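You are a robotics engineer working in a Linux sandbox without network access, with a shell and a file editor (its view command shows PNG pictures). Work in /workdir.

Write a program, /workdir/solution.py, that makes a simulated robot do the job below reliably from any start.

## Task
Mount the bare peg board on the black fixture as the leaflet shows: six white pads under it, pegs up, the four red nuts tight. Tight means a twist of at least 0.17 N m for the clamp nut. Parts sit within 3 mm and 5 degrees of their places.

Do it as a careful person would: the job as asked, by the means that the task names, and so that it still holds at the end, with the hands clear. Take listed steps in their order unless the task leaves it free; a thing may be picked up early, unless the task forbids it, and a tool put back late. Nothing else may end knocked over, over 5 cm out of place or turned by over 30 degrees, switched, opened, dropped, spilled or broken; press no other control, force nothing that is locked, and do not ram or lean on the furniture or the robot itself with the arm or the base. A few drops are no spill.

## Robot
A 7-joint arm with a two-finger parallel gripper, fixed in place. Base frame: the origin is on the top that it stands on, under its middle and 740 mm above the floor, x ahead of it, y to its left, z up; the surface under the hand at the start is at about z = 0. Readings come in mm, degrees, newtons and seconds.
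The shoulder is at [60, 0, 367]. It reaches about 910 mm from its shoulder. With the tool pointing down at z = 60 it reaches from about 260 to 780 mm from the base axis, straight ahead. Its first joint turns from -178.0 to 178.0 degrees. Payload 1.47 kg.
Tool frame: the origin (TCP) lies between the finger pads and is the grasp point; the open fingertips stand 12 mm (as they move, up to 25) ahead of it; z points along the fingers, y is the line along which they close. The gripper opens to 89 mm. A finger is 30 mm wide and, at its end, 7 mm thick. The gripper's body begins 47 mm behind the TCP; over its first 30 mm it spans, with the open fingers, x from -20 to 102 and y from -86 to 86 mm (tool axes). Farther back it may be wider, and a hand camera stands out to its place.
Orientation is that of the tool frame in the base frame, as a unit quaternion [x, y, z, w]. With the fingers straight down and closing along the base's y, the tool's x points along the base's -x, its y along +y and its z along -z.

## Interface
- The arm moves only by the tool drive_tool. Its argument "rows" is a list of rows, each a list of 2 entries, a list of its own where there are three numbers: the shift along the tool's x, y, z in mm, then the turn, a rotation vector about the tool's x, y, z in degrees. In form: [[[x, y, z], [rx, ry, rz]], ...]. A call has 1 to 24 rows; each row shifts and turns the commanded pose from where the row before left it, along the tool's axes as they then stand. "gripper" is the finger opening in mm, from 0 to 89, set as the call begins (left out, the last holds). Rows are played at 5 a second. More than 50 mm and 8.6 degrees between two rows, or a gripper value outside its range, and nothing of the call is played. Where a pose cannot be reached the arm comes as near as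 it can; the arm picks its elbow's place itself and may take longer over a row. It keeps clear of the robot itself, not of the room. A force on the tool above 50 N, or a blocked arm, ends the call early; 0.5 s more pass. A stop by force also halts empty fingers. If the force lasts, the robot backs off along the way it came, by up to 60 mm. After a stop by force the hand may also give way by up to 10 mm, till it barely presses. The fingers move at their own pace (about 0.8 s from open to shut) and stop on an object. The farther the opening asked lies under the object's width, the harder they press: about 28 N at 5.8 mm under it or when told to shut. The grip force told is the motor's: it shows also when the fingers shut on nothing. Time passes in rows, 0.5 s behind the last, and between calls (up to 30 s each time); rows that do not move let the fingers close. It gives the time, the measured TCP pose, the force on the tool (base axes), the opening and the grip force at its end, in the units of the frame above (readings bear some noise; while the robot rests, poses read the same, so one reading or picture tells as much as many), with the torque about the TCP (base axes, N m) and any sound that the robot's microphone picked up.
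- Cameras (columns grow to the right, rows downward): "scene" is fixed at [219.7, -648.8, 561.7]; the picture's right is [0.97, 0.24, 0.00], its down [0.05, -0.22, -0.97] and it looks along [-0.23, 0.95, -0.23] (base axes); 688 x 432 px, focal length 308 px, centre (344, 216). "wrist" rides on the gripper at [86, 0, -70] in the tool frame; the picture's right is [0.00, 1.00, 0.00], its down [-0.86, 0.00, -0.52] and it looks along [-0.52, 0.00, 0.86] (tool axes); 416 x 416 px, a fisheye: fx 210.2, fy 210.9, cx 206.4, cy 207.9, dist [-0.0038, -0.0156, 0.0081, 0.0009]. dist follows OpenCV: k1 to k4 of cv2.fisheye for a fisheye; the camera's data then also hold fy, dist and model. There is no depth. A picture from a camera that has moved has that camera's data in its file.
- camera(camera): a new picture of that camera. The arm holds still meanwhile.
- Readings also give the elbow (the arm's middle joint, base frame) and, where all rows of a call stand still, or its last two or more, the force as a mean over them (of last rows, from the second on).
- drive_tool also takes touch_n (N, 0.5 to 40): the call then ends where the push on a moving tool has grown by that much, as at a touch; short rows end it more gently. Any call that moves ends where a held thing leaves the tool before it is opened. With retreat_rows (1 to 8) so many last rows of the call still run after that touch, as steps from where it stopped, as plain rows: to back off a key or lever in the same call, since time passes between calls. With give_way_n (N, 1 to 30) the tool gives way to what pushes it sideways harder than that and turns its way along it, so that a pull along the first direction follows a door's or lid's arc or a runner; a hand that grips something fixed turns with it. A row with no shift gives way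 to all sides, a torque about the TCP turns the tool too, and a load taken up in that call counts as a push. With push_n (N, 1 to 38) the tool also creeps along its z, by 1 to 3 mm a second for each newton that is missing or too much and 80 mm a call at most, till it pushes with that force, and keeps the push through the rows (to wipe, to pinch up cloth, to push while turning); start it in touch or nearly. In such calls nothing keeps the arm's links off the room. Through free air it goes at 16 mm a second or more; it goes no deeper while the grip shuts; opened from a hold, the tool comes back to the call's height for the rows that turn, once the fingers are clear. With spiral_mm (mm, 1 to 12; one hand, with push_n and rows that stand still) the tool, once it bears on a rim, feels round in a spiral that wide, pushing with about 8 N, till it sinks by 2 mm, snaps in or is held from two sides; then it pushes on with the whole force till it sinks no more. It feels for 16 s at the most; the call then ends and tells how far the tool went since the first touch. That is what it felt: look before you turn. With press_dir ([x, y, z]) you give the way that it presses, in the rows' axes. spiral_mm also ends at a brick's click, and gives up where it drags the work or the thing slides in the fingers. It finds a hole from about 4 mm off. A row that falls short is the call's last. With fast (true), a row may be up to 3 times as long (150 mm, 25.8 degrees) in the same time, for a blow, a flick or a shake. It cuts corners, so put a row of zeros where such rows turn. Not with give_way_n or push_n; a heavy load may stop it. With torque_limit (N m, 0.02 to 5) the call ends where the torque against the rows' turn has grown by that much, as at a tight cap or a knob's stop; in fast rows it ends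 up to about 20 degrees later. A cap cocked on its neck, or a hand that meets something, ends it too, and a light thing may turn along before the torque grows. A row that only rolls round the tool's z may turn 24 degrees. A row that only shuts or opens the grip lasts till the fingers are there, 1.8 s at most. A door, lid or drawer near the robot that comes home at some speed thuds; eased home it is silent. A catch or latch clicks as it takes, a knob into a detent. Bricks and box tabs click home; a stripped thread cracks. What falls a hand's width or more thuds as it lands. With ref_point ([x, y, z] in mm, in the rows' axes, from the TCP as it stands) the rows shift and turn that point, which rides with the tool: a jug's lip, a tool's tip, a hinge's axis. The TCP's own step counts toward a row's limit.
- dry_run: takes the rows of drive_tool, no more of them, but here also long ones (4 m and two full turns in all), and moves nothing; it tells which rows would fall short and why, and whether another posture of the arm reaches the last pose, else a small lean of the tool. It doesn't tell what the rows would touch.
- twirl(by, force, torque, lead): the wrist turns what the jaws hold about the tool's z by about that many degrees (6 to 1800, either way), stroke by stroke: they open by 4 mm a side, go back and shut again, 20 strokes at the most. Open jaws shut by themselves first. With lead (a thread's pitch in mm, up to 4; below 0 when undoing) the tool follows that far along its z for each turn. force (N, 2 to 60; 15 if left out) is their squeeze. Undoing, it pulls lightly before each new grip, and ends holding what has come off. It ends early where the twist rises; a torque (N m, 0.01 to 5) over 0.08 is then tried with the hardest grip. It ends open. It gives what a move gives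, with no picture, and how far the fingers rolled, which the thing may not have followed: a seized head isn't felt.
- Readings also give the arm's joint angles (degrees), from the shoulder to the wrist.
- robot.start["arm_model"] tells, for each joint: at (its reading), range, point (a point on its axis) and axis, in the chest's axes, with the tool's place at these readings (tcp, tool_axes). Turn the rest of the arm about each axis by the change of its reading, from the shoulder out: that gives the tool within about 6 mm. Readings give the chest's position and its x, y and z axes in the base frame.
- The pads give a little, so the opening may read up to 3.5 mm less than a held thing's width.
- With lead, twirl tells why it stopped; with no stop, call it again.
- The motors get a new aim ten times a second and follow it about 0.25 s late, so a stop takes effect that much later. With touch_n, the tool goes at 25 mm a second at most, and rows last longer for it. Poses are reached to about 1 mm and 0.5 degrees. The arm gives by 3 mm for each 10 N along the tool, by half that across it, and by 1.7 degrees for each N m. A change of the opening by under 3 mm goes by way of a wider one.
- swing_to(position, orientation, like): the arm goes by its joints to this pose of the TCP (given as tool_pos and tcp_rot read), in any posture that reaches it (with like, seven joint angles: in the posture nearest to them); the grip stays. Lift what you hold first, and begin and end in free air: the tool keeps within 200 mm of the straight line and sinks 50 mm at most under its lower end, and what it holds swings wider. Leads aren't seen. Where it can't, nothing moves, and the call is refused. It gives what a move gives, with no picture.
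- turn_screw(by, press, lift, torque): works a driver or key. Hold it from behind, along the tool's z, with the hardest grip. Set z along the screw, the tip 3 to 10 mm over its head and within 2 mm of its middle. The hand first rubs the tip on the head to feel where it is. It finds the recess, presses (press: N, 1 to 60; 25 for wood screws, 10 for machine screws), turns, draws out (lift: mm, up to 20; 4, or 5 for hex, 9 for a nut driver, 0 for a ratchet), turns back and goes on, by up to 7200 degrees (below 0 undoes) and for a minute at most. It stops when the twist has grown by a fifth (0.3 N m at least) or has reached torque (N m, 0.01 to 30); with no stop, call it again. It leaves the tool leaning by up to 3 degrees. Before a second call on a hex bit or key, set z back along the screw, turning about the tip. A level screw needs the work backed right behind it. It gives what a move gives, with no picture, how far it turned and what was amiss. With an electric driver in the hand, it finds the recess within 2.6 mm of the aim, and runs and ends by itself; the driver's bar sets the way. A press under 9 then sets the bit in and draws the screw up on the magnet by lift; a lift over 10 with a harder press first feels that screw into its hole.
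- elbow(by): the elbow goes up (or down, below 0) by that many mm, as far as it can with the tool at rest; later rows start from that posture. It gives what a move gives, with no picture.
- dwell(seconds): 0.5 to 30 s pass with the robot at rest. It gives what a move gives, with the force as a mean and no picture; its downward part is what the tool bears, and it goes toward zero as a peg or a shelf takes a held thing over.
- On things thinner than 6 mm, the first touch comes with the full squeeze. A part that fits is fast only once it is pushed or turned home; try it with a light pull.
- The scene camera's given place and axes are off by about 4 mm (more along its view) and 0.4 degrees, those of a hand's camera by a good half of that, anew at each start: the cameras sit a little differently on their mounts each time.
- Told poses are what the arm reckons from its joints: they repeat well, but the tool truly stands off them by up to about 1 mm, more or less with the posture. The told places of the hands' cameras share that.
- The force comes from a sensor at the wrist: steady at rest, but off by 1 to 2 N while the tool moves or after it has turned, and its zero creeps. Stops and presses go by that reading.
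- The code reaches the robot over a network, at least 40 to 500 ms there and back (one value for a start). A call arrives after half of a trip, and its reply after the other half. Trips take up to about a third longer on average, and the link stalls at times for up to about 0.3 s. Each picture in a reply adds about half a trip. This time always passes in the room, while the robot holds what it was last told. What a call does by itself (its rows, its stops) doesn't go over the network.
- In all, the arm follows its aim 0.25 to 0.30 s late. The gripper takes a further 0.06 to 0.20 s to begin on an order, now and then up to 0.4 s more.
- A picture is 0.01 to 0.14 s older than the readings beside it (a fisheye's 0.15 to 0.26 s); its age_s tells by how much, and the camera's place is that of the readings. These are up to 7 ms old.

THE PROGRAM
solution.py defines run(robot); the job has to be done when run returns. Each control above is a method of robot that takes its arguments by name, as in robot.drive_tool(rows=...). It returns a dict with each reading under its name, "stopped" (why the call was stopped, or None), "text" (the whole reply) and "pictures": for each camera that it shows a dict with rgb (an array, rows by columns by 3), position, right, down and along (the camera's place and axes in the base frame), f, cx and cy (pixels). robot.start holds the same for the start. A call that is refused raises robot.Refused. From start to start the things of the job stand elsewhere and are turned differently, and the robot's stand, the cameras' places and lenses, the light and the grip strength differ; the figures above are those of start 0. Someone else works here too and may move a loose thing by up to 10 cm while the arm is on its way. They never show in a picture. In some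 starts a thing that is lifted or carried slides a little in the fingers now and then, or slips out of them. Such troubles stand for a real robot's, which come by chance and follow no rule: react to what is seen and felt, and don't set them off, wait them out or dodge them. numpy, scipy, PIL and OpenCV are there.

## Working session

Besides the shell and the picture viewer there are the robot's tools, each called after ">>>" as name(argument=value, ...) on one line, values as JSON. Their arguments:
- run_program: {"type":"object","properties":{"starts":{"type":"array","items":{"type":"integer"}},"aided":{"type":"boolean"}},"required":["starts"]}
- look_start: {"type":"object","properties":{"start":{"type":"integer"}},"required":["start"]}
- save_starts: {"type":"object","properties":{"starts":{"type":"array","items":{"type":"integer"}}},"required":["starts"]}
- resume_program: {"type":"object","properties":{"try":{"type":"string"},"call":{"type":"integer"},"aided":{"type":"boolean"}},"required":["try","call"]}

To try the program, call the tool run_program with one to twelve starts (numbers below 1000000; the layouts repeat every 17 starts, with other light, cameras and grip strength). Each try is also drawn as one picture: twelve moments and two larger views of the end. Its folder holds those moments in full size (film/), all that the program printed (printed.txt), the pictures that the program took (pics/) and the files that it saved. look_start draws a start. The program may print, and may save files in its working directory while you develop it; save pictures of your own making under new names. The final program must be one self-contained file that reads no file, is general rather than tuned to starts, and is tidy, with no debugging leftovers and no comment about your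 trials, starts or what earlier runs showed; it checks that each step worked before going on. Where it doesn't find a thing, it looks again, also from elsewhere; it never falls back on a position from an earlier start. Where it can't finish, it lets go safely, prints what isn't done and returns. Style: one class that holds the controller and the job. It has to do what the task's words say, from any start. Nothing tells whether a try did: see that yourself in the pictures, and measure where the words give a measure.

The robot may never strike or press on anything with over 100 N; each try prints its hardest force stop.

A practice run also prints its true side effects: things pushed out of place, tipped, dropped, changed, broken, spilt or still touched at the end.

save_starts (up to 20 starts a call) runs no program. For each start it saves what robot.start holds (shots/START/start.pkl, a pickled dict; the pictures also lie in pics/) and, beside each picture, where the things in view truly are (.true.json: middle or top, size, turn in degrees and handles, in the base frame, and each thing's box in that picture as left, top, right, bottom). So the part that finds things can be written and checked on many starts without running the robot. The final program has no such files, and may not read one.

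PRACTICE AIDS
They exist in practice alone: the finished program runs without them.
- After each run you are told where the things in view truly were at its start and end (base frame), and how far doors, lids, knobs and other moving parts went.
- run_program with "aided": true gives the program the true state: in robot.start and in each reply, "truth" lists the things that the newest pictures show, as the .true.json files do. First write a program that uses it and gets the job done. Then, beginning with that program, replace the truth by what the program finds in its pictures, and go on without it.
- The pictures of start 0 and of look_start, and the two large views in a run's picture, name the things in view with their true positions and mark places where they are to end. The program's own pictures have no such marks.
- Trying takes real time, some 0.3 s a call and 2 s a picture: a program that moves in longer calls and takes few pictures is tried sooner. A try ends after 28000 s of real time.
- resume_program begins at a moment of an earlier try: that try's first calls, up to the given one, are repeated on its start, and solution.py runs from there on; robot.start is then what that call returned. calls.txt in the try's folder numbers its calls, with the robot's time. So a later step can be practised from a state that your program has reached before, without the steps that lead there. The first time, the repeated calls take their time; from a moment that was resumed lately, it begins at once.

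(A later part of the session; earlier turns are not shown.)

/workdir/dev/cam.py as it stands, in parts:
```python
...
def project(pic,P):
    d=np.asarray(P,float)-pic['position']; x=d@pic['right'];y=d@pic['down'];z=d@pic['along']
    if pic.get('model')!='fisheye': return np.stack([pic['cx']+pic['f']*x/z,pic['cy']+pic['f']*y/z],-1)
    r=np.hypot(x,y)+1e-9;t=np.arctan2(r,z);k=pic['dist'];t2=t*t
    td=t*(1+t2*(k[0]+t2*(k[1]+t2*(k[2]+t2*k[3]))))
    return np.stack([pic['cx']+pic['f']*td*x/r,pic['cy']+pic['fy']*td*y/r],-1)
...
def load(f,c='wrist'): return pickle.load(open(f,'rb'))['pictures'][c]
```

View /workdir/dev/a.png

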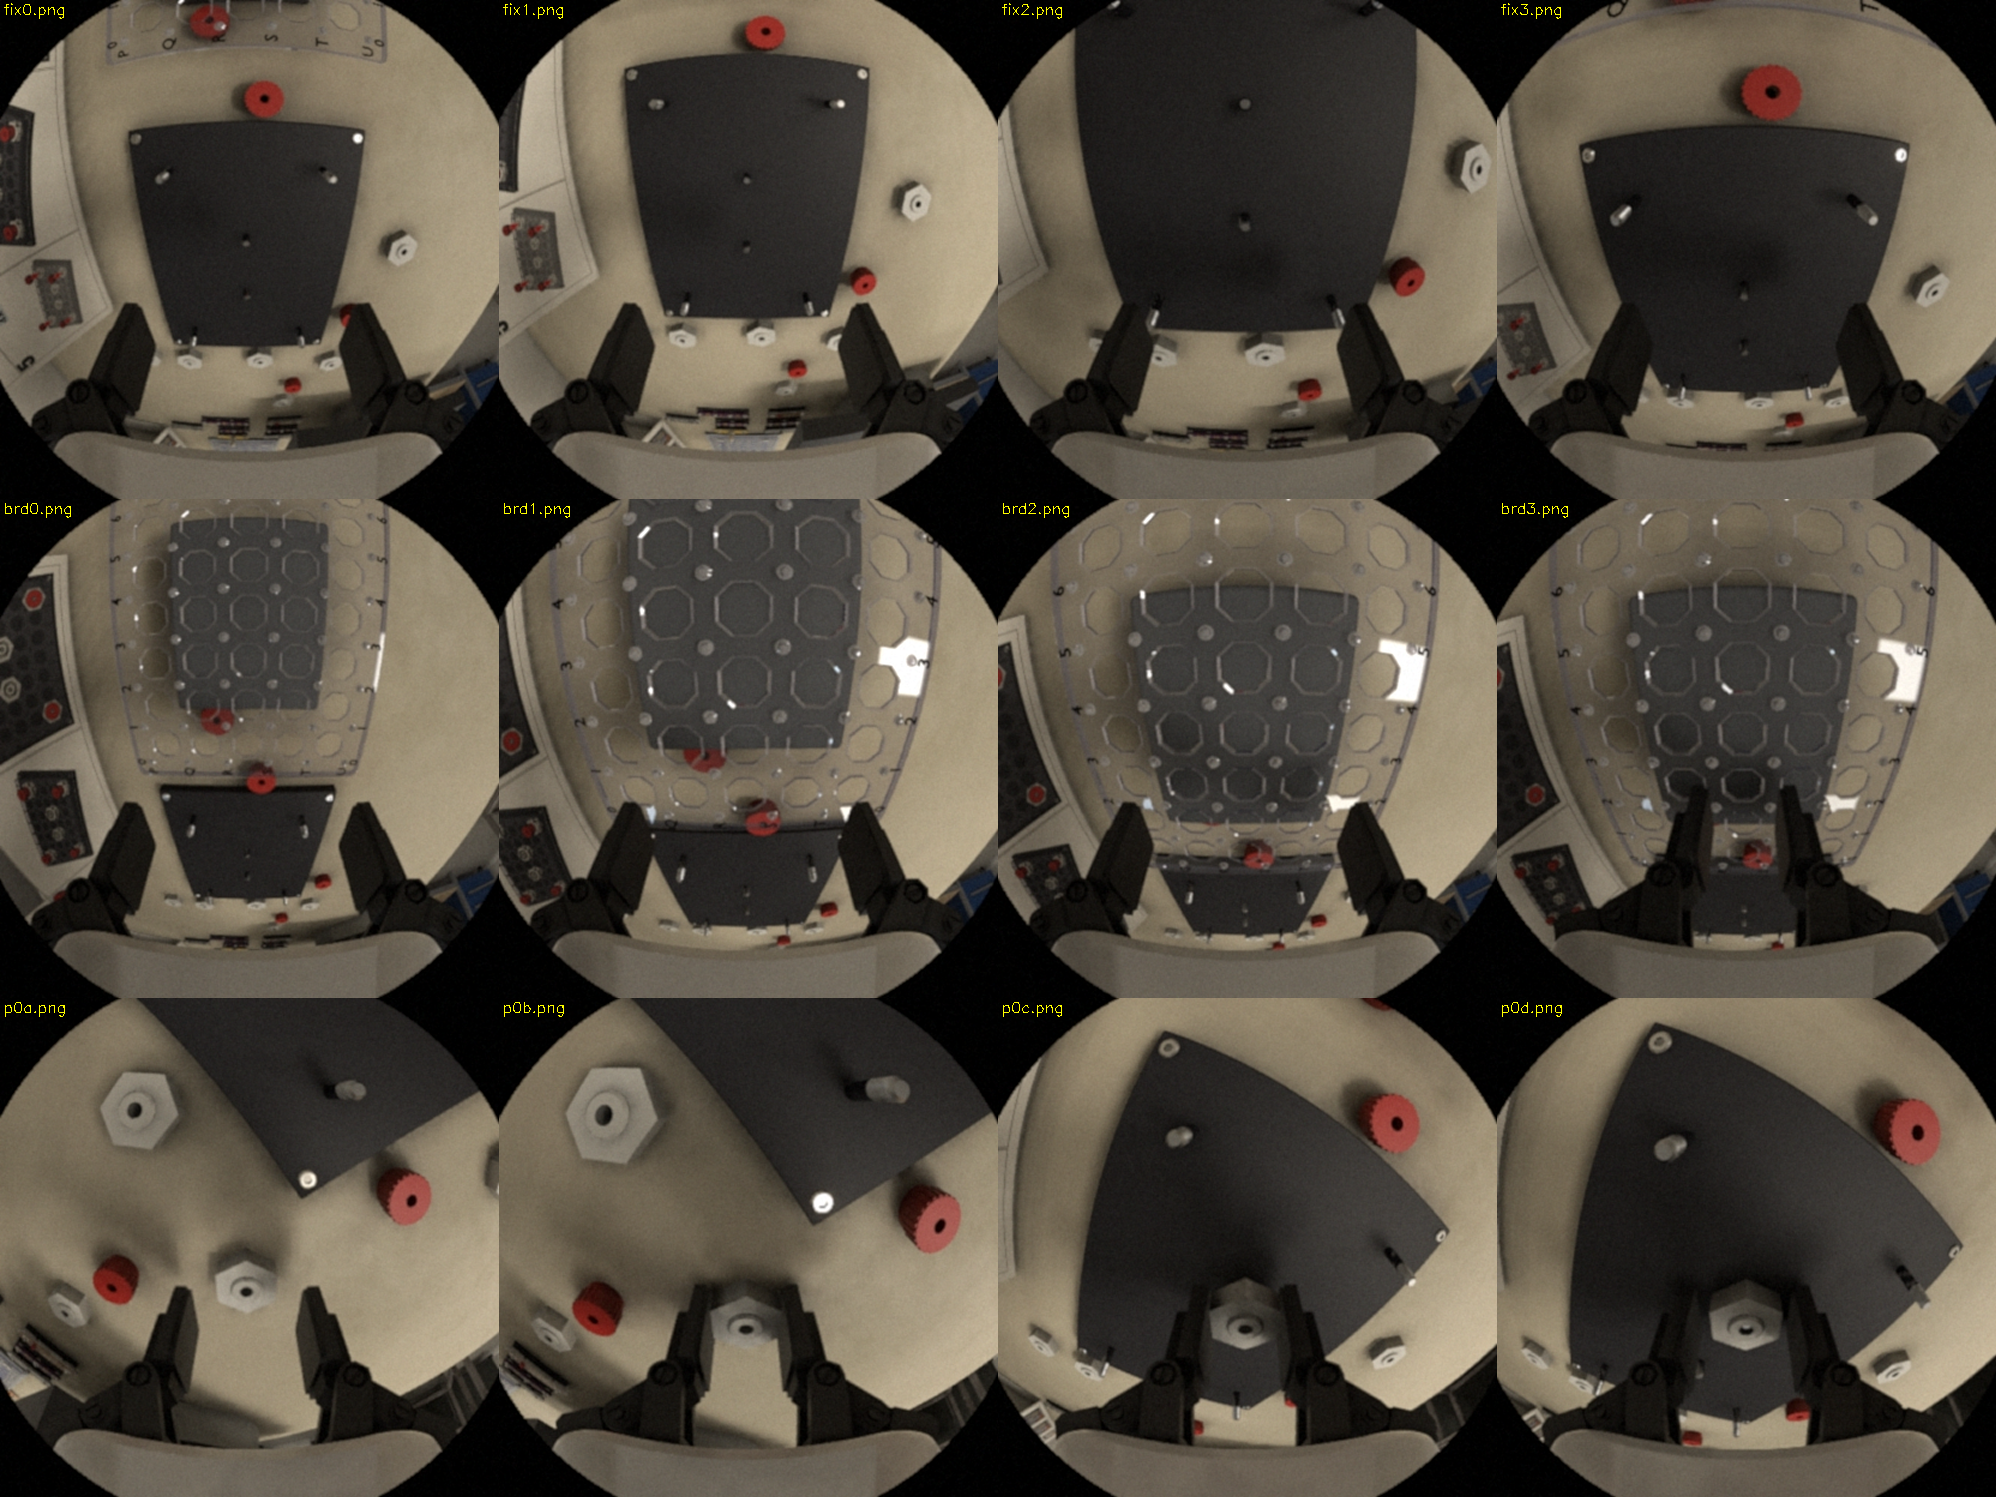

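View /workdir/dev/b.png

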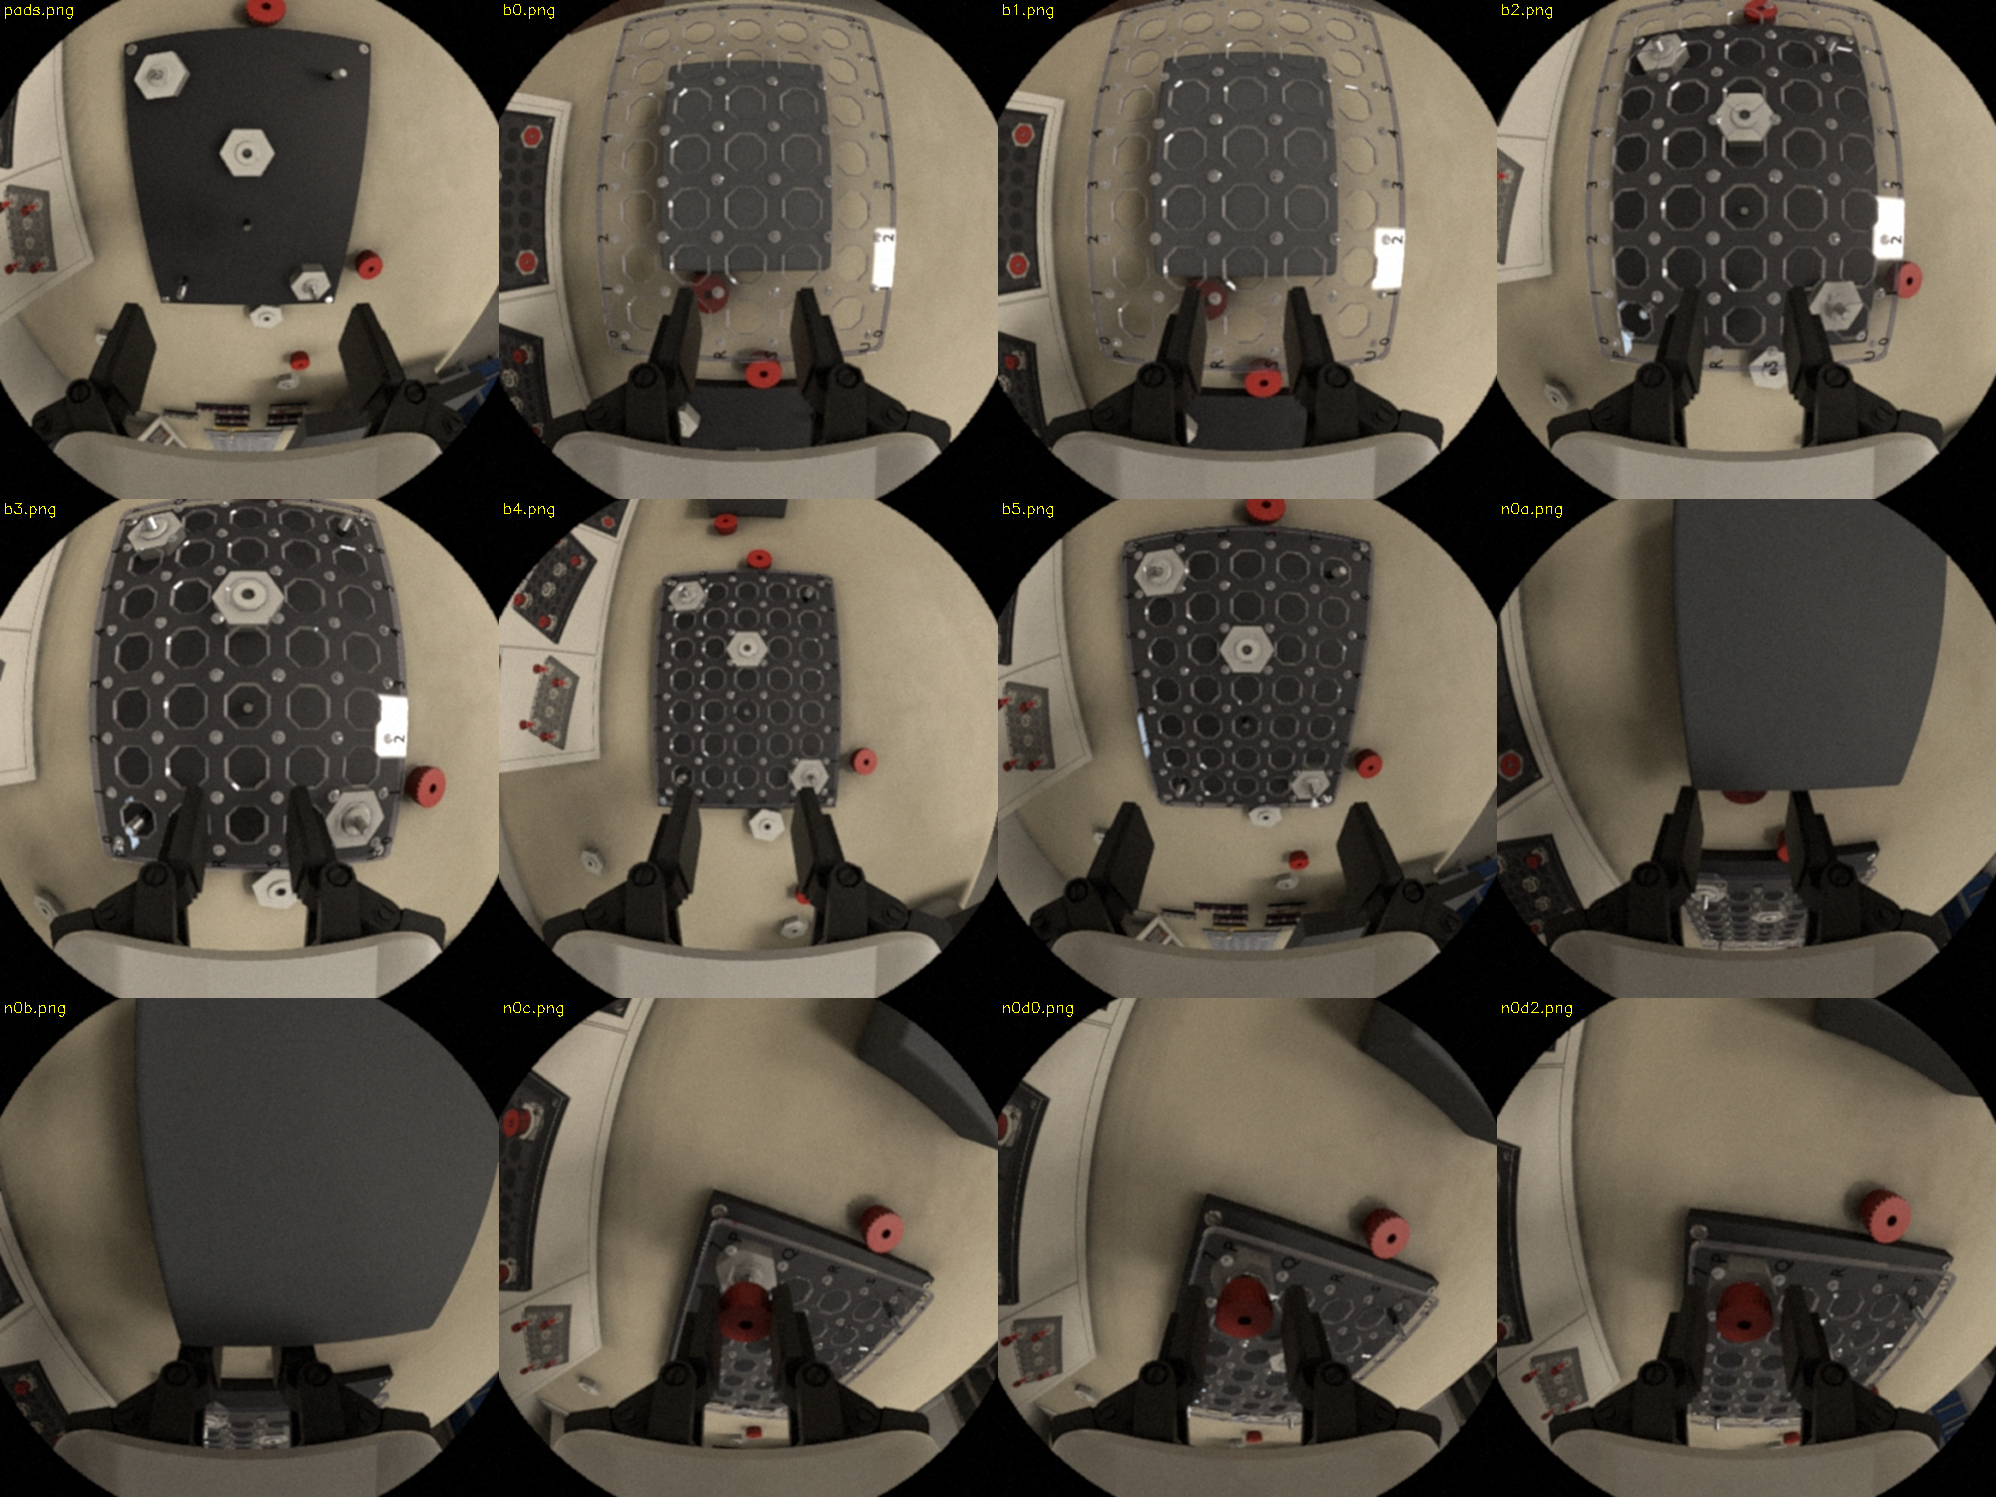

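```bash
cd /workdir && ls runs/010_start3/pics | head; cat runs/010_start3/pics/$(ls runs/010_start3/pics | grep json | sed -n 3p); echo; head -c 1500 runs/010_start3/calls.txt; echo; cat runs/010_start3/printed.txt | cut -c1-420 | head -60; python3 - <<'E'
import pickle
s=pickle.load(open('shots/3/start.pkl','rb'))
for c,p in s['pictures'].items(): print(c,{k:v for k,v in p.items() if k!='rgb'})
print({k:v for k,v in s.items() if k not in('pictures','text')})
E
```

```text
166_wrist.json
166_wrist.png
171_wrist.json
171_wrist.png
174_wrist.json
174_wrist.png
181_wrist.json
181_wrist.png
183_wrist.json
183_wrist.png
{"position": [689.6, 314.9, 100.6], "right": [0.0024, -1.0, 0.0056], "down": [-0.8556, 0.0009, 0.5176], "along": [-0.5176, -0.0061, -0.8556], "f": 210.2, "cx": 206.4, "cy": 207.9, "fy": 210.9, "dist": [-0.0038, -0.0156, 0.0081, 0.0009], "model": "fisheye", "age_s": 0.185}
1 3.9 s swing_to
2 5.9 s drive_tool
3 6.7 s drive_tool
4 6.7 s camera
5 7.5 s drive_tool
6 9.5 s drive_tool
7 9.6 s camera
8 10.6 s drive_tool
9 12.2 s drive_tool
10 13.0 s drive_tool
11 13.7 s drive_tool
12 14.5 s drive_tool
13 14.6 s camera
14 17.3 s drive_tool
15 34.9 s drive_tool
16 39.4 s drive_tool
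17 41.3 s drive_tool
18 41.4 s camera
19 41.5 s camera
20 42.5 s drive_tool
21 44.5 s drive_tool
22 45.4 s drive_tool
23 45.5 s camera
24 46.3 s drive_tool
25 48.7 s drive_tool
26 48.7 s camera
27 49.8 s drive_tool
28 51.9 s drive_tool
29 52.7 s drive_tool
30 53.5 s drive_tool
31 54.2 s drive_tool
32 54.3 s camera
33 56.9 s drive_tool
34 73.9 s drive_tool
35 75.6 s drive_tool
36 77.3 s drive_tool
37 77.4 s camera
38 77.5 s camera
39 78.5 s drive_tool
40 80.7 s drive_tool
41 82.2 s drive_tool
42 82.3 s camera
43 83.1 s drive_tool
44 85.1 s drive_tool
45 85.2 s camera
46 86.2 s drive_tool
47 88.6 s drive_tool
48 90.2 s drive_tool
49 90.9 s drive_tool
50 91.7 s drive_tool
51 91.8 s camera
52 94.1 s drive_tool
53 98.2 s drive_tool
54 102.3 s drive_tool
55 103.7 s drive_tool
56 103.8 s camera
57 103.9 s camera
58 104.9 s drive_tool
59 106.7 s drive_tool
60 107.5 s drive_tool
61 107.5 s camera
62 108.4 s drive_tool
63 109.5 s drive_tool
64 109.6 s camera
65 110.4 s drive_tool
66 112.2 s drive_tool
67 113.0 s drive_tool
68 113.8 s drive_tool
69 114.5 s drive_tool
70 114.6 s camera
71 117.1 s drive_tool
72 134.3 s drive_tool
73 135.6 s drive_tool
74 137.4 s drive_tool
75 137.5 s came
   fine 2 [ 0.2 -0.1  1.3]
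   close t=239.4 p=[604.0, 313.8, 29.9] F=[-0.2, 0.0, -0.2] M=[0.0, -0.03, 0.0] w=23.2 g=21.5 stop=None ['mean force: [-0.21, -0.04, -0.26]', 'stops so far: 1, the hardest at 50 N']
   fine 2 [0.2 0.8 0.3]
   enter t=249.5 p=[493.6, 346.3, 64.3] F=[-0.3, -0.1, 0.0] M=[0.02, -0.04, 0.0] w=23.2 g=22.5 stop=None ['stops so far: 1, the hardest at 50 N']
[([338.0, 174.0, 8.0], -78.0, 0, [0.0, 16.0]), ([544.0, 278.0, 8.0], 126.0, 0, [0.0, 16.0]), ([185.0, 222.0, 8.0], 117.0, 0, [0.0, 16.0]), ([494.0, 346.0, 43.0], -92.0, 0, [35.0, 51.0])]
  twirl {'by': 900, 'force': 15, 'torque': 0.25, 'lead': 1.0} t=308.1 p=[493.4, 346.0, 61.8] F=[0.0, 0.0, -0.1] M=[0.0, -0.01, 0.0] w=35.7 g=0.1 stop=None 23.6 ['mean force: [-0.12, 0.07, -0.17]', 'stops so far: 1, the hardest at 50 N', 'fingers rolled: 900.0', 'strokes: 7']
[([338.0, 174.0, 8.0], -78.0, 0, [0.0, 16.0]), ([544.0, 278.0, 8.0], 126.0, 0, [0.0, 16.0]), ([185.0, 222.0, 8.0], 117.0, 0, [0.0, 16.0]), ([494.0, 346.0, 38.0], 87.0, 0, [30.0, 46.0])]
  twirl {'by': 900, 'force': 15, 'torque': 0.25, 'lead': 1.0} t=367.0 p=[493.8, 346.6, 58.4] F=[-0.1, 0.2, 0.0] M=[-0.02, -0.01, 0.0] w=35.7 g=0.0 stop=None 25.5 ['mean force: [-0.11, 0.1, -0.07]', 'stops so far: 1, the hardest at 50 N', 'fingers rolled: 900.0', 'strokes: 7']
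[([338.0, 174.0, 8.0], -78.0, 0, [0.0, 16.0]), ([544.0, 278.0, 8.0], 126.0, 0, [0.0, 16.0]), ([185.0, 222.0, 8.0], 117.0, 0, [0.0, 16.0]), ([494.0, 346.0, 36.0], -94.0, 0, [28.0, 44.0])]
  twirl {'by': 900, 'force': 15, 'torque': 0.25, 'lead': 1.0} t=411.4 p=[494.0, 346.7, 56.1] F=[0.0, 0.2, -0.3] M=[-0.01, 0.01, -0.01] w=35.7 g=0.1 stop=the twist at the wrist rose to the torqu 33.5 ['mean force: [-0.01, -0.06, 0.04]', 'stops so far: 1, the hardest at 50 N', 'fingers rolled: 533.0', 'strokes: 6']
[([338.0, 174.0, 8.0], -78.0, 0, [0.0, 16.0]), ([544.0, 278.0, 8.0], 126.0, 0, [0.0, 16.0]), ([185.0, 222.0, 8.0], 117.0, 0, [0.0, 16.0]), ([494.0, 346.0, 34.0], 77.0, 0, [26.0, 42.0])]
    t=413.0 p=[493.6, 346.6, 95.8] F=[0.2, 0.1, 0.0] M=[-0.02, 0.04, 0.0] w=35.7 g=0.0 stop=None ['stops so far: 1, the hardest at 50 N']
   fine 2 [0.6 0.5 0.8]
   close t=420.7 p=[184.8, 222.0, 29.7] F=[-0.3, 0.1, 0.1] M=[0.0, -0.04, 0.0] w=23.2 g=21.5 stop=None ['mean force: [-0.34, 0.03, -0.05]', 'stops so far: 1, the hardest at 50 N']
   fine 1 [ 0.2  0.  -0.4]
   enter t=429.2 p=[326.4, 233.9, 67.5] F=[-0.4, 0.1, -0.4] M=[0.02, 0.05, 0.0] w=23.2 g=22.0 stop=stopped in row 10: the force on the tool ['stops so far: 1, the hardest at 50 N']
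[([338.0, 174.0, 8.0], -78.0, 0, [0.0, 16.0]), ([544.0, 278.0, 8.0], 126.0, 0, [0.0, 16.0]), ([327.0, 234.0, 46.0], 87.0, 0, [38.0, 54.0]), ([494.0, 346.0, 34.0], 77.0, 0, [26.0, 42.0])]
   spiral t=446.7 p=[325.4, 234.1, 61.5] F=[10.2, -0.5, 0.8] M=[0.02, -0.15, 0.02] w=23.2 g=21.7 stop=None ['mean force: [0.5, -0.23, 7.04]', 'the tool went since the first touch: [-0.6, 0.0, -0.8]', 'stops so far: 1, the hardest at 50 N']
[([338.0, 174.0, 8.0], -78.0, 0, [0.0, 16.0]), ([544.0, 278.0, 8.0], 126.0, 0, [0.0, 16.0]), ([326.0, 234.0, 40.0], 86.0, 0, [32.0, 48.0]), ([494.0, 346.0, 34.0], 77.0, 0, [26.0, 42.0])]
  twirl {'by': 900, 'force': 15, 'torque': 0.25, 'lead': 1.0} t=496.8 p=[326.0, 234.0, 59.9] F=[-2.1, 0.5, -1.5] M=[-0.07, -0.33, 0.0] w=35.7 g=0.1 stop=None 172.3 ['mean force: [-2.7, 0.34, -2.03]', 'stops so far: 1, the hardest at 50 N', 'fingers rolled: 900.0', 'strokes: 6']
[([338.0, 174.0, 8.0], -78.0, 0, [0.0, 16.0]), ([544.0, 278.0, 8.0], 126.0, 0, [0.0, 16.0]), ([326.0, 234.0, 38.0], -94.0, 0, [30.0, 46.0]), ([494.0, 346.0, 34.0], 77.0, 0, [26.0, 42.0])]
  twirl {'by': 900, 'force': 15, 'torque': 0.25, 'lead': 1.0} t=557.1 p=[325.6, 234.1, 57.3] F=[-2.3, 0.4, -1.7] M=[-0.05, -0.36, 0.0] w=35.7 g=0.0 stop=None 169.7 ['mean force: [-2.3, 0.42, -1.6]', 'stops so far: 1, the hardest at 50 N', 'fingers rolled: 900.0', 'strokes: 6']
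[([338.0, 174.0, 8.0], -78.0, 0, [0.0, 16.0]), ([544.0, 278.0, 8.0], 126.0, 0, [0.0, 16.0]), ([326.0, 234.0, 35.0], 85.0, 0, [27.0, 43.0]), ([494.0, 346.0, 34.0], 77.0, 0, [26.0, 42.0])]
  twirl {'by': 900, 'force': 15, 'torque': 0.25, 'lead': 1.0} t=599.4 p=[324.9, 233.8, 56.0] F=[-0.1, 0.1, -0.1] M=[0.0, -0.02, 0.0] w=35.7 g=0.1 stop=the twist at the wrist rose to the torqu 44.9 ['mean force: [0.3, -0.15, -0.27]', 'stops so far: 1, the hardest at 50 N', 'fingers rolled: 364.0', 'strokes: 5']
[([338.0, 174.0, 8.0], -78.0, 0, [0.0, 16.0]), ([544.0, 278.0, 8.0], 126.0, 0, [0.0, 16.0]), ([326.0, 234.0, 34.0], 64.0, 0, [26.0, 42.0]), ([494.0, 346.0, 34.0], 77.0, 0, [26.0, 42.0])]
    t=601.0 p=[324.7, 234.0, 95.9] F=[-0.1, -0.8, -0.3] M=[0.13, -0.02, 0.0] w=35.7 g=0.1 stop=None ['stops so far: 1, the hardest at 50 N']
scene {'position': array([ 399.7, -498.8,  561.6]), 'right': array([0.9829, 0.1841, 0.    ]), 'down': array([ 0.0654, -0.3494, -0.9347]), 'along': array([-0.1721,  0.9187, -0.3554]), 'f': 292.5, 'cx': 344.0, 'cy': 216.0, 'age_s': 0.046}
wrist {'position': array([235.4, 372.9, 353.4]), 'right': array([-0.0013,  1.    , -0.0019]), 'down': array([0.8567, 0.0021, 0.5159]), 'along': array([ 0.5159, -0.001 , -0.8567]), 'f': 210.2, 'cx': 206.4, 'cy': 207.9, 'fy': 210.9, 'dist': array([-0.0038, -0.0156,  0.0081,  0.0009]), 'model': 'fisheye', 'age_s': 0.195}
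{'stopped': None, 'time': 0.0, 'tool_pos': [320.4, 372.6, 282.4], 'tcp_rot': [0.0, 1.0, -0.001, 0.0], 'ft_force': [0.0, 0.0, 0.0], 'moment': [0.0, 0.0, 0.0], 'width': 88.9, 'grip_force': 0.0, 'joint angles': [49.3, 0.1, 5.8, 124.5, 0.0, 55.5, -125.0], 'elbow': [90.0, 43.1, 660.0], 'chest position': [-0.1, 0.2, 367.0], 'chest axes': [[1.0, 0.0, 0.0], [0.0, 1.0, 0.0], [0.0, 0.0, 1.0]], 'arm_model': {'at': [49.27, 0.08, 5.77, 124.51, -0.03, 55.48, -124.99], 'range': [[-175.0, 175.0], [-116.0, 118.0], [-175.0, 175.0], [-3.0, 181.0], [-175.0, 175.0], [-95.0, 178.0], [-175.0, 175.0]], 'point': [[60.0, 0.0, 0.0], [60.0, 0.0, 0.0], [60.3, 0.3, 293.0], [90.3, 43.3, 293.0], [277.1, 310.5, 162.4], [277.1, 310.5, 162.4], [320.6, 372.7, 65.3]], 'axis': [[0.0, 0.0, 1.0], [-0.7578, 0.6525, 0.0], [0.0009, 0.001, 1.0], [-0.8196, 0.573, 0.0001], [0.4717, 0.6748, -0.5676], [-0.8198, 0.5727, -0.0004], [-0.0003, -0.0011, -1.0]], 'slides': [False, False, False, False, False, False, False], 'tcp': [320.5, 372.5, -84.5], 'tool_axes': [[-1.0, -0.0008, 0.0003], [-0.0008, 1.0, -0.0011], [-0.0003, -0.0011, -1.0]]}}
```

>>> save_starts(starts=[17,18,19,20,21,22,23,24,25,26,27,28,29,30,31,32,33])

```text
shots/17: start.pkl, pics/000_scene.true.json, pics/000_wrist.true.json
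shots/18: start.pkl, pics/000_scene.true.json, pics/000_wrist.true.json
shots/19: start.pkl, pics/000_scene.true.json, pics/000_wrist.true.json
shots/20: start.pkl, pics/000_scene.true.json, pics/000_wrist.true.json
shots/21: start.pkl, pics/000_scene.true.json, pics/000_wrist.true.json
shots/22: start.pkl, pics/000_scene.true.json, pics/000_wrist.true.json
shots/23: start.pkl, pics/000_scene.true.json, pics/000_wrist.true.json
shots/24: start.pkl, pics/000_scene.true.json, pics/000_wrist.true.json
shots/25: start.pkl, pics/000_scene.true.json, pics/000_wrist.true.json
shots/26: start.pkl, pics/000_scene.true.json, pics/000_wrist.true.json
shots/27: start.pkl, pics/000_scene.true.json, pics/000_wrist.true.json
shots/28: start.pkl, pics/000_scene.true.json, pics/000_wrist.true.json
shots/29: start.pkl, pics/000_scene.true.json, pics/000_wrist.true.json
shots/30: start.pkl, pics/000_scene.true.json, pics/000_wrist.true.json
shots/31: start.pkl, pics/000_scene.true.json, pics/000_wrist.true.json
shots/32: start.pkl, pics/000_scene.true.json, pics/000_wrist.true.json
shots/33: start.pkl, pics/000_scene.true.json, pics/000_wrist.true.json
```

```bash
cd /workdir && cat > dev/c1.py <<'E'
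import sys,pickle,json,numpy as np,cv2,time
sys.path.insert(0,'dev')
from cam import *
def top(pic,c,z,half,res,yaw=0):
    n=int(2*half/res)+1
    g=(np.arange(n)-(n-1)/2)*res
    X,Y=np.meshgrid(g,g)
    a=np.radians(yaw)
    P=np.stack([c[0]+X*np.cos(a)-Y*np.sin(a),c[1]+X*np.sin(a)+Y*np.cos(a),np.full_like(X,z)],-1)
    uv=project(pic,P).astype(np.float32)
    h,w=pic['rgb'].shape[:2]
    ok=(uv[...,0]>1)&(uv[...,0]<w-2)&(uv[...,1]>1)&(uv[...,1]<h-2)&((P-pic['position'])@pic['along']>1)
    if pic.get('model')=='fisheye':
        ok&=(np.hypot(uv[...,0]-pic['cx'],uv[...,1]-pic['cy'])<215)&(uv[...,1]<345)
    return cv2.remap(pic['rgb'],uv[...,0],uv[...,1],cv2.INTER_LINEAR),ok,P
def rects(pic,size,z,c,half,res):
    out=[]
    for yaw in range(0,180,5):
        im,ok,P=top(pic,c,z,half,res,yaw)
        L=np.log(im.astype(np.float32).mean(2)+8); ok=ok.astype(np.float32)
        def mean(A,w,h,dx=0,dy=0):
            k=(int(w/res)|1,int(h/res)|1)
            m=cv2.blur(ok,k); r=np.where(m>0.4,cv2.blur(A*ok,k)/np.maximum(m,1e-3),np.nan)
            return np.roll(r,(-int(round(dy/res)),-int(round(dx/res))),(0,1))
        a,b=size
        inner=mean(L,a-16,b-16); sd=np.sqrt(np.maximum(mean(L*L,a-16,b-16)-inner**2,0))
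        sides=np.stack([mean(L,20,b,s*(a/2+22),0) for s in(-1,1)]+[mean(L,a,20,0,s*(b/2+22)) for s in(-1,1)])-inner
        sides=np.nan_to_num(sides,nan=0.3)
        sc=np.nan_to_num(sides.min(0)*0.5+sides.mean(0)*0.5-1.5*sd,nan=-9)
        for k in range(3):
            i=np.unravel_index(sc.argmax(),sc.shape); out.append((sc[i],P[i][:2],yaw))
            sc[np.linalg.norm(P[...,:2]-P[i][:2],axis=-1)<120]=-9
    out.sort(key=lambda t:-t[0]); res_=[]
    for o in out:
        if all(np.linalg.norm(o[1]-r[1])>120 for r in res_): res_.append(o)
    return res_[:3]
for s in range(34):
    st=pickle.load(open(f'shots/{s}/start.pkl','rb'))
    b=[t for c in('scene','wrist') for t in json.load(open(f'shots/{s}/pics/000_{c}.true.json'))['things'] if 'bare' in t['name']][0]
    a=np.radians(b['yaw']); f=np.array(b['centre'][:2])-275*np.array([np.cos(a),np.sin(a)])
    t=time.time()
    line=f'{s} {f.round()} {b["yaw"]} '
    for c in('scene','wrist'):
        r=rects(st['pictures'][c],(230,174),12,(250,0),750,6)
        line+=f'| {c} '+' '.join(f'{sc:.2f}:{np.linalg.norm(p-f):.0f}/{(y-b["yaw"]+90)%180-90:.0f}' for sc,p,y in r)
    print(line,round(time.time()-t,1))
E
python3 dev/c1.py
```

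```text
0 [460. 240.] 0.0 | scene 0.97:17/0 0.35:617/-85 0.32:1220/65| wrist 0.98:8/0 0.21:751/70 0.16:1093/5 0.9
1 [510. 290.] 0.0 | scene 0.94:3/5 0.26:582/-50 0.25:566/-20| wrist 0.82:9/5 0.27:633/-85 0.22:527/-25 0.8
2 [410. 290.] 0.0 | scene 0.81:6/0 0.25:1177/0 0.19:593/-5| wrist 0.96:9/-5 0.28:761/-15 0.24:545/55 0.8
3 [410. 290.] 0.0 | scene 0.92:26/0 0.39:537/-85 0.18:833/-90| wrist 0.72:9/0 0.22:693/5 0.15:600/-25 0.8
4 [ 240. -410.] -90.0 | scene 0.75:11/0 0.19:609/40 0.15:1141/85| wrist 0.89:7/5 0.30:524/80 0.27:585/50 0.8
5 [410. 290.] 0.0 | scene 0.59:9/-5 0.28:1023/30 0.16:978/15| wrist 0.91:18/0 0.25:696/-10 0.19:616/-55 0.8
6 [ 460. -121.] -45.0 | scene 0.83:6/0 0.31:1112/40 0.25:888/-10| wrist 0.79:7/0 0.11:538/40 0.10:764/45 0.9
7 [560. 240.] 0.0 | scene 0.69:6/0 0.30:1393/-5 0.15:1238/-25| wrist 0.70:16/0 0.17:930/-75 0.13:591/30 0.8
8 [410. 290.] 0.0 | scene 0.72:6/0 0.25:1016/-20 0.20:856/85| wrist 0.36:17/-15 0.29:1088/-75 0.17:527/10 0.9
9 [410. 290.] 0.0 | scene 0.67:13/0 0.16:545/85 0.13:588/85| wrist 0.88:20/0 0.11:1174/-15 0.10:1079/-30 0.8
10 [560. 240.] 0.0 | scene 0.79:12/0 0.27:1420/10 0.21:1227/-25| wrist 1.02:10/-5 0.12:584/15 0.11:536/55 0.8
11 [510. 290.] 0.0 | scene 0.98:4/0 0.34:644/-85 0.27:575/40| wrist 0.36:17/0 0.35:834/-55 0.24:483/30 0.8
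12 [510. 240.] 0.0 | scene 0.88:12/0 0.43:828/40 0.32:692/-80| wrist 0.89:3/-5 0.17:761/-50 0.15:493/60 0.8
13 [410.   0.] -135.0 | scene 0.70:8/5 0.10:791/-30 0.10:840/-70| wrist 0.90:8/-5 0.33:843/-50 0.28:325/80 0.8
14 [495. -85.] -45.0 | scene 0.93:14/0 0.31:578/-20 0.22:631/-40| wrist 0.93:17/0 0.14:817/-90 0.09:709/50 0.8
15 [510. 240.] 0.0 | scene 0.88:30/-5 0.39:646/-85 0.28:550/35| wrist 0.81:10/0 0.17:1053/5 0.16:551/-10 0.8
16 [410. 290.] 0.0 | scene 0.74:13/0 0.24:1004/80 0.22:877/-5| wrist 0.93:14/0 0.37:1107/15 0.11:572/-60 0.8
17 [460. 240.] 0.0 | scene 0.99:17/0 0.27:538/-80 0.23:561/-20| wrist 0.78:8/-5 0.19:938/-65 0.15:1061/-85 0.8
18 [510. 290.] 0.0 | scene 0.94:20/5 0.28:571/40 0.19:533/75| wrist 0.96:9/5 0.17:526/55 0.16:908/-65 0.8
19 [410. 290.] 0.0 | scene 0.74:14/0 0.21:1277/85 0.18:564/10| wrist 0.96:11/0 0.27:1050/20 0.24:595/50 0.8
20 [410. 290.] 0.0 | scene 0.57:7/5 0.17:537/-80 0.12:1125/-20| wrist 0.84:8/0 0.17:531/-85 0.15:1089/-85 0.8
21 [ 240. -410.] -90.0 | scene 0.98:19/0 0.38:617/55 0.15:566/-50| wrist 0.36:36/-85 0.18:1038/-45 0.07:1071/-40 0.8
22 [410. 290.] 0.0 | scene 0.60:13/0 0.13:869/50 0.13:1048/-75| wrist 0.90:13/0 0.21:504/55 0.13:735/-25 0.8
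23 [ 460. -121.] -45.0 | scene 0.88:8/5 0.32:631/65 0.28:656/-80| wrist 0.69:16/0 0.34:517/-90 0.22:350/-65 0.8
24 [560. 240.] 0.0 | scene 0.87:17/0 0.38:759/-25 0.36:637/0| wrist 0.82:16/0 0.35:740/-50 0.20:519/-90 0.8
25 [410. 290.] 0.0 | scene 0.68:5/-5 0.17:562/85 0.14:605/-90| wrist 0.42:13/-10 0.31:995/-65 0.29:632/20 0.8
26 [410. 290.] 0.0 | scene 0.64:14/0 0.31:1207/40 0.20:1044/20| wrist 0.99:16/0 0.32:1104/-75 0.27:558/-50 0.8
27 [560. 240.] 0.0 | scene 0.95:16/0 0.30:552/-30 0.26:691/-90| wrist 0.71:13/-5 0.16:849/-65 0.13:608/55 0.8
28 [510. 290.] 0.0 | scene 0.98:8/0 0.28:558/-45 0.18:1081/-75| wrist 0.47:16/-5 0.26:414/-40 0.24:1002/20 0.8
29 [510. 240.] 0.0 | scene 0.87:7/5 0.30:685/-80 0.30:602/25| wrist 0.81:6/0 0.31:588/0 0.14:1094/0 0.8
30 [410.  -1.] -135.0 | scene 0.59:8/0 0.19:847/60 0.14:1113/-70| wrist 1.01:9/0 0.32:824/-25 0.24:618/85 0.8
31 [495. -85.] -45.0 | scene 0.88:16/-5 0.25:1128/50 0.25:1006/-50| wrist 0.82:8/-5 0.17:596/-85 0.14:940/-45 0.8
32 [510. 240.] 0.0 | scene 0.96:13/0 0.35:540/80 0.19:722/-20| wrist 0.91:8/0 0.20:664/-35 0.17:543/-10 0.8
33 [410. 290.] 0.0 | scene 0.94:4/0 0.20:1275/50 0.18:589/-90| wrist 0.87:4/0 0.39:531/-20 0.18:685/-25 0.8
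```

```bash
cd /workdir && cat > dev/c2.py <<'E'
import sys,pickle,json,numpy as np,cv2,itertools
sys.path.insert(0,'dev')
from cam import *
from scipy.spatial.transform import Rotation as Rot
def box(im,pic,lo,hi,R=np.eye(3),p=np.zeros(3),col=(0,255,0),S=4,off=(0,0)):
    C=np.array(list(itertools.product(*zip(lo,hi))),float)
    uv=(project(pic,C@R.T+p)-off+0.5)*S
    for i in range(8):
        for j in range(i):
            if bin(i^j).count('1')==1: cv2.line(im,tuple(uv[i].astype(int)),tuple(uv[j].astype(int)),col,1,cv2.LINE_AA)
tiles=[];t2=[]
for s in [0,3,4,5,6,7,13,14,21,23,30,9]:
    st=pickle.load(open(f'shots/{s}/start.pkl','rb')); pic=st['pictures']['scene']
    def crop(c,h,S):
        u,v=project(pic,np.array(c,float)).astype(int); im=cv2.copyMakeBorder(pic['rgb'][...,::-1],200,200,200,200,0)[v+200-h:v+200+h,u+200-h:u+200+h]
        im=np.clip((im/255.)**0.6*255,0,255).astype(np.uint8)
        return cv2.resize(im,None,fx=S,fy=S,interpolation=cv2.INTER_CUBIC),(u-h,v-h)
    im,off=crop((0,45,100),125,2); box(im,pic,(-137,-130,60),(137,220,100),S=2,off=off); tiles.append(im)
    R=Rot.from_quat(st['tcp_rot']).as_matrix(); p=np.array(st['tool_pos'])
    im,off=crop(p+[0,0,90],83,3)
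    box(im,pic,(-20,-86,-77),(102,86,-47),R,p,S=3,off=off); box(im,pic,(-40,-55,-172),(40,55,-77),R,p,(0,255,255),S=3,off=off); t2.append(im)
cv2.imwrite('dev/a.png',np.vstack([np.hstack(tiles[i:i+4]) for i in(0,4,8)]))
cv2.imwrite('dev/b.png',np.vstack([np.hstack(t2[i:i+4]) for i in(0,4,8)]))
E
python3 dev/c2.py
```

```text
(no output)
```

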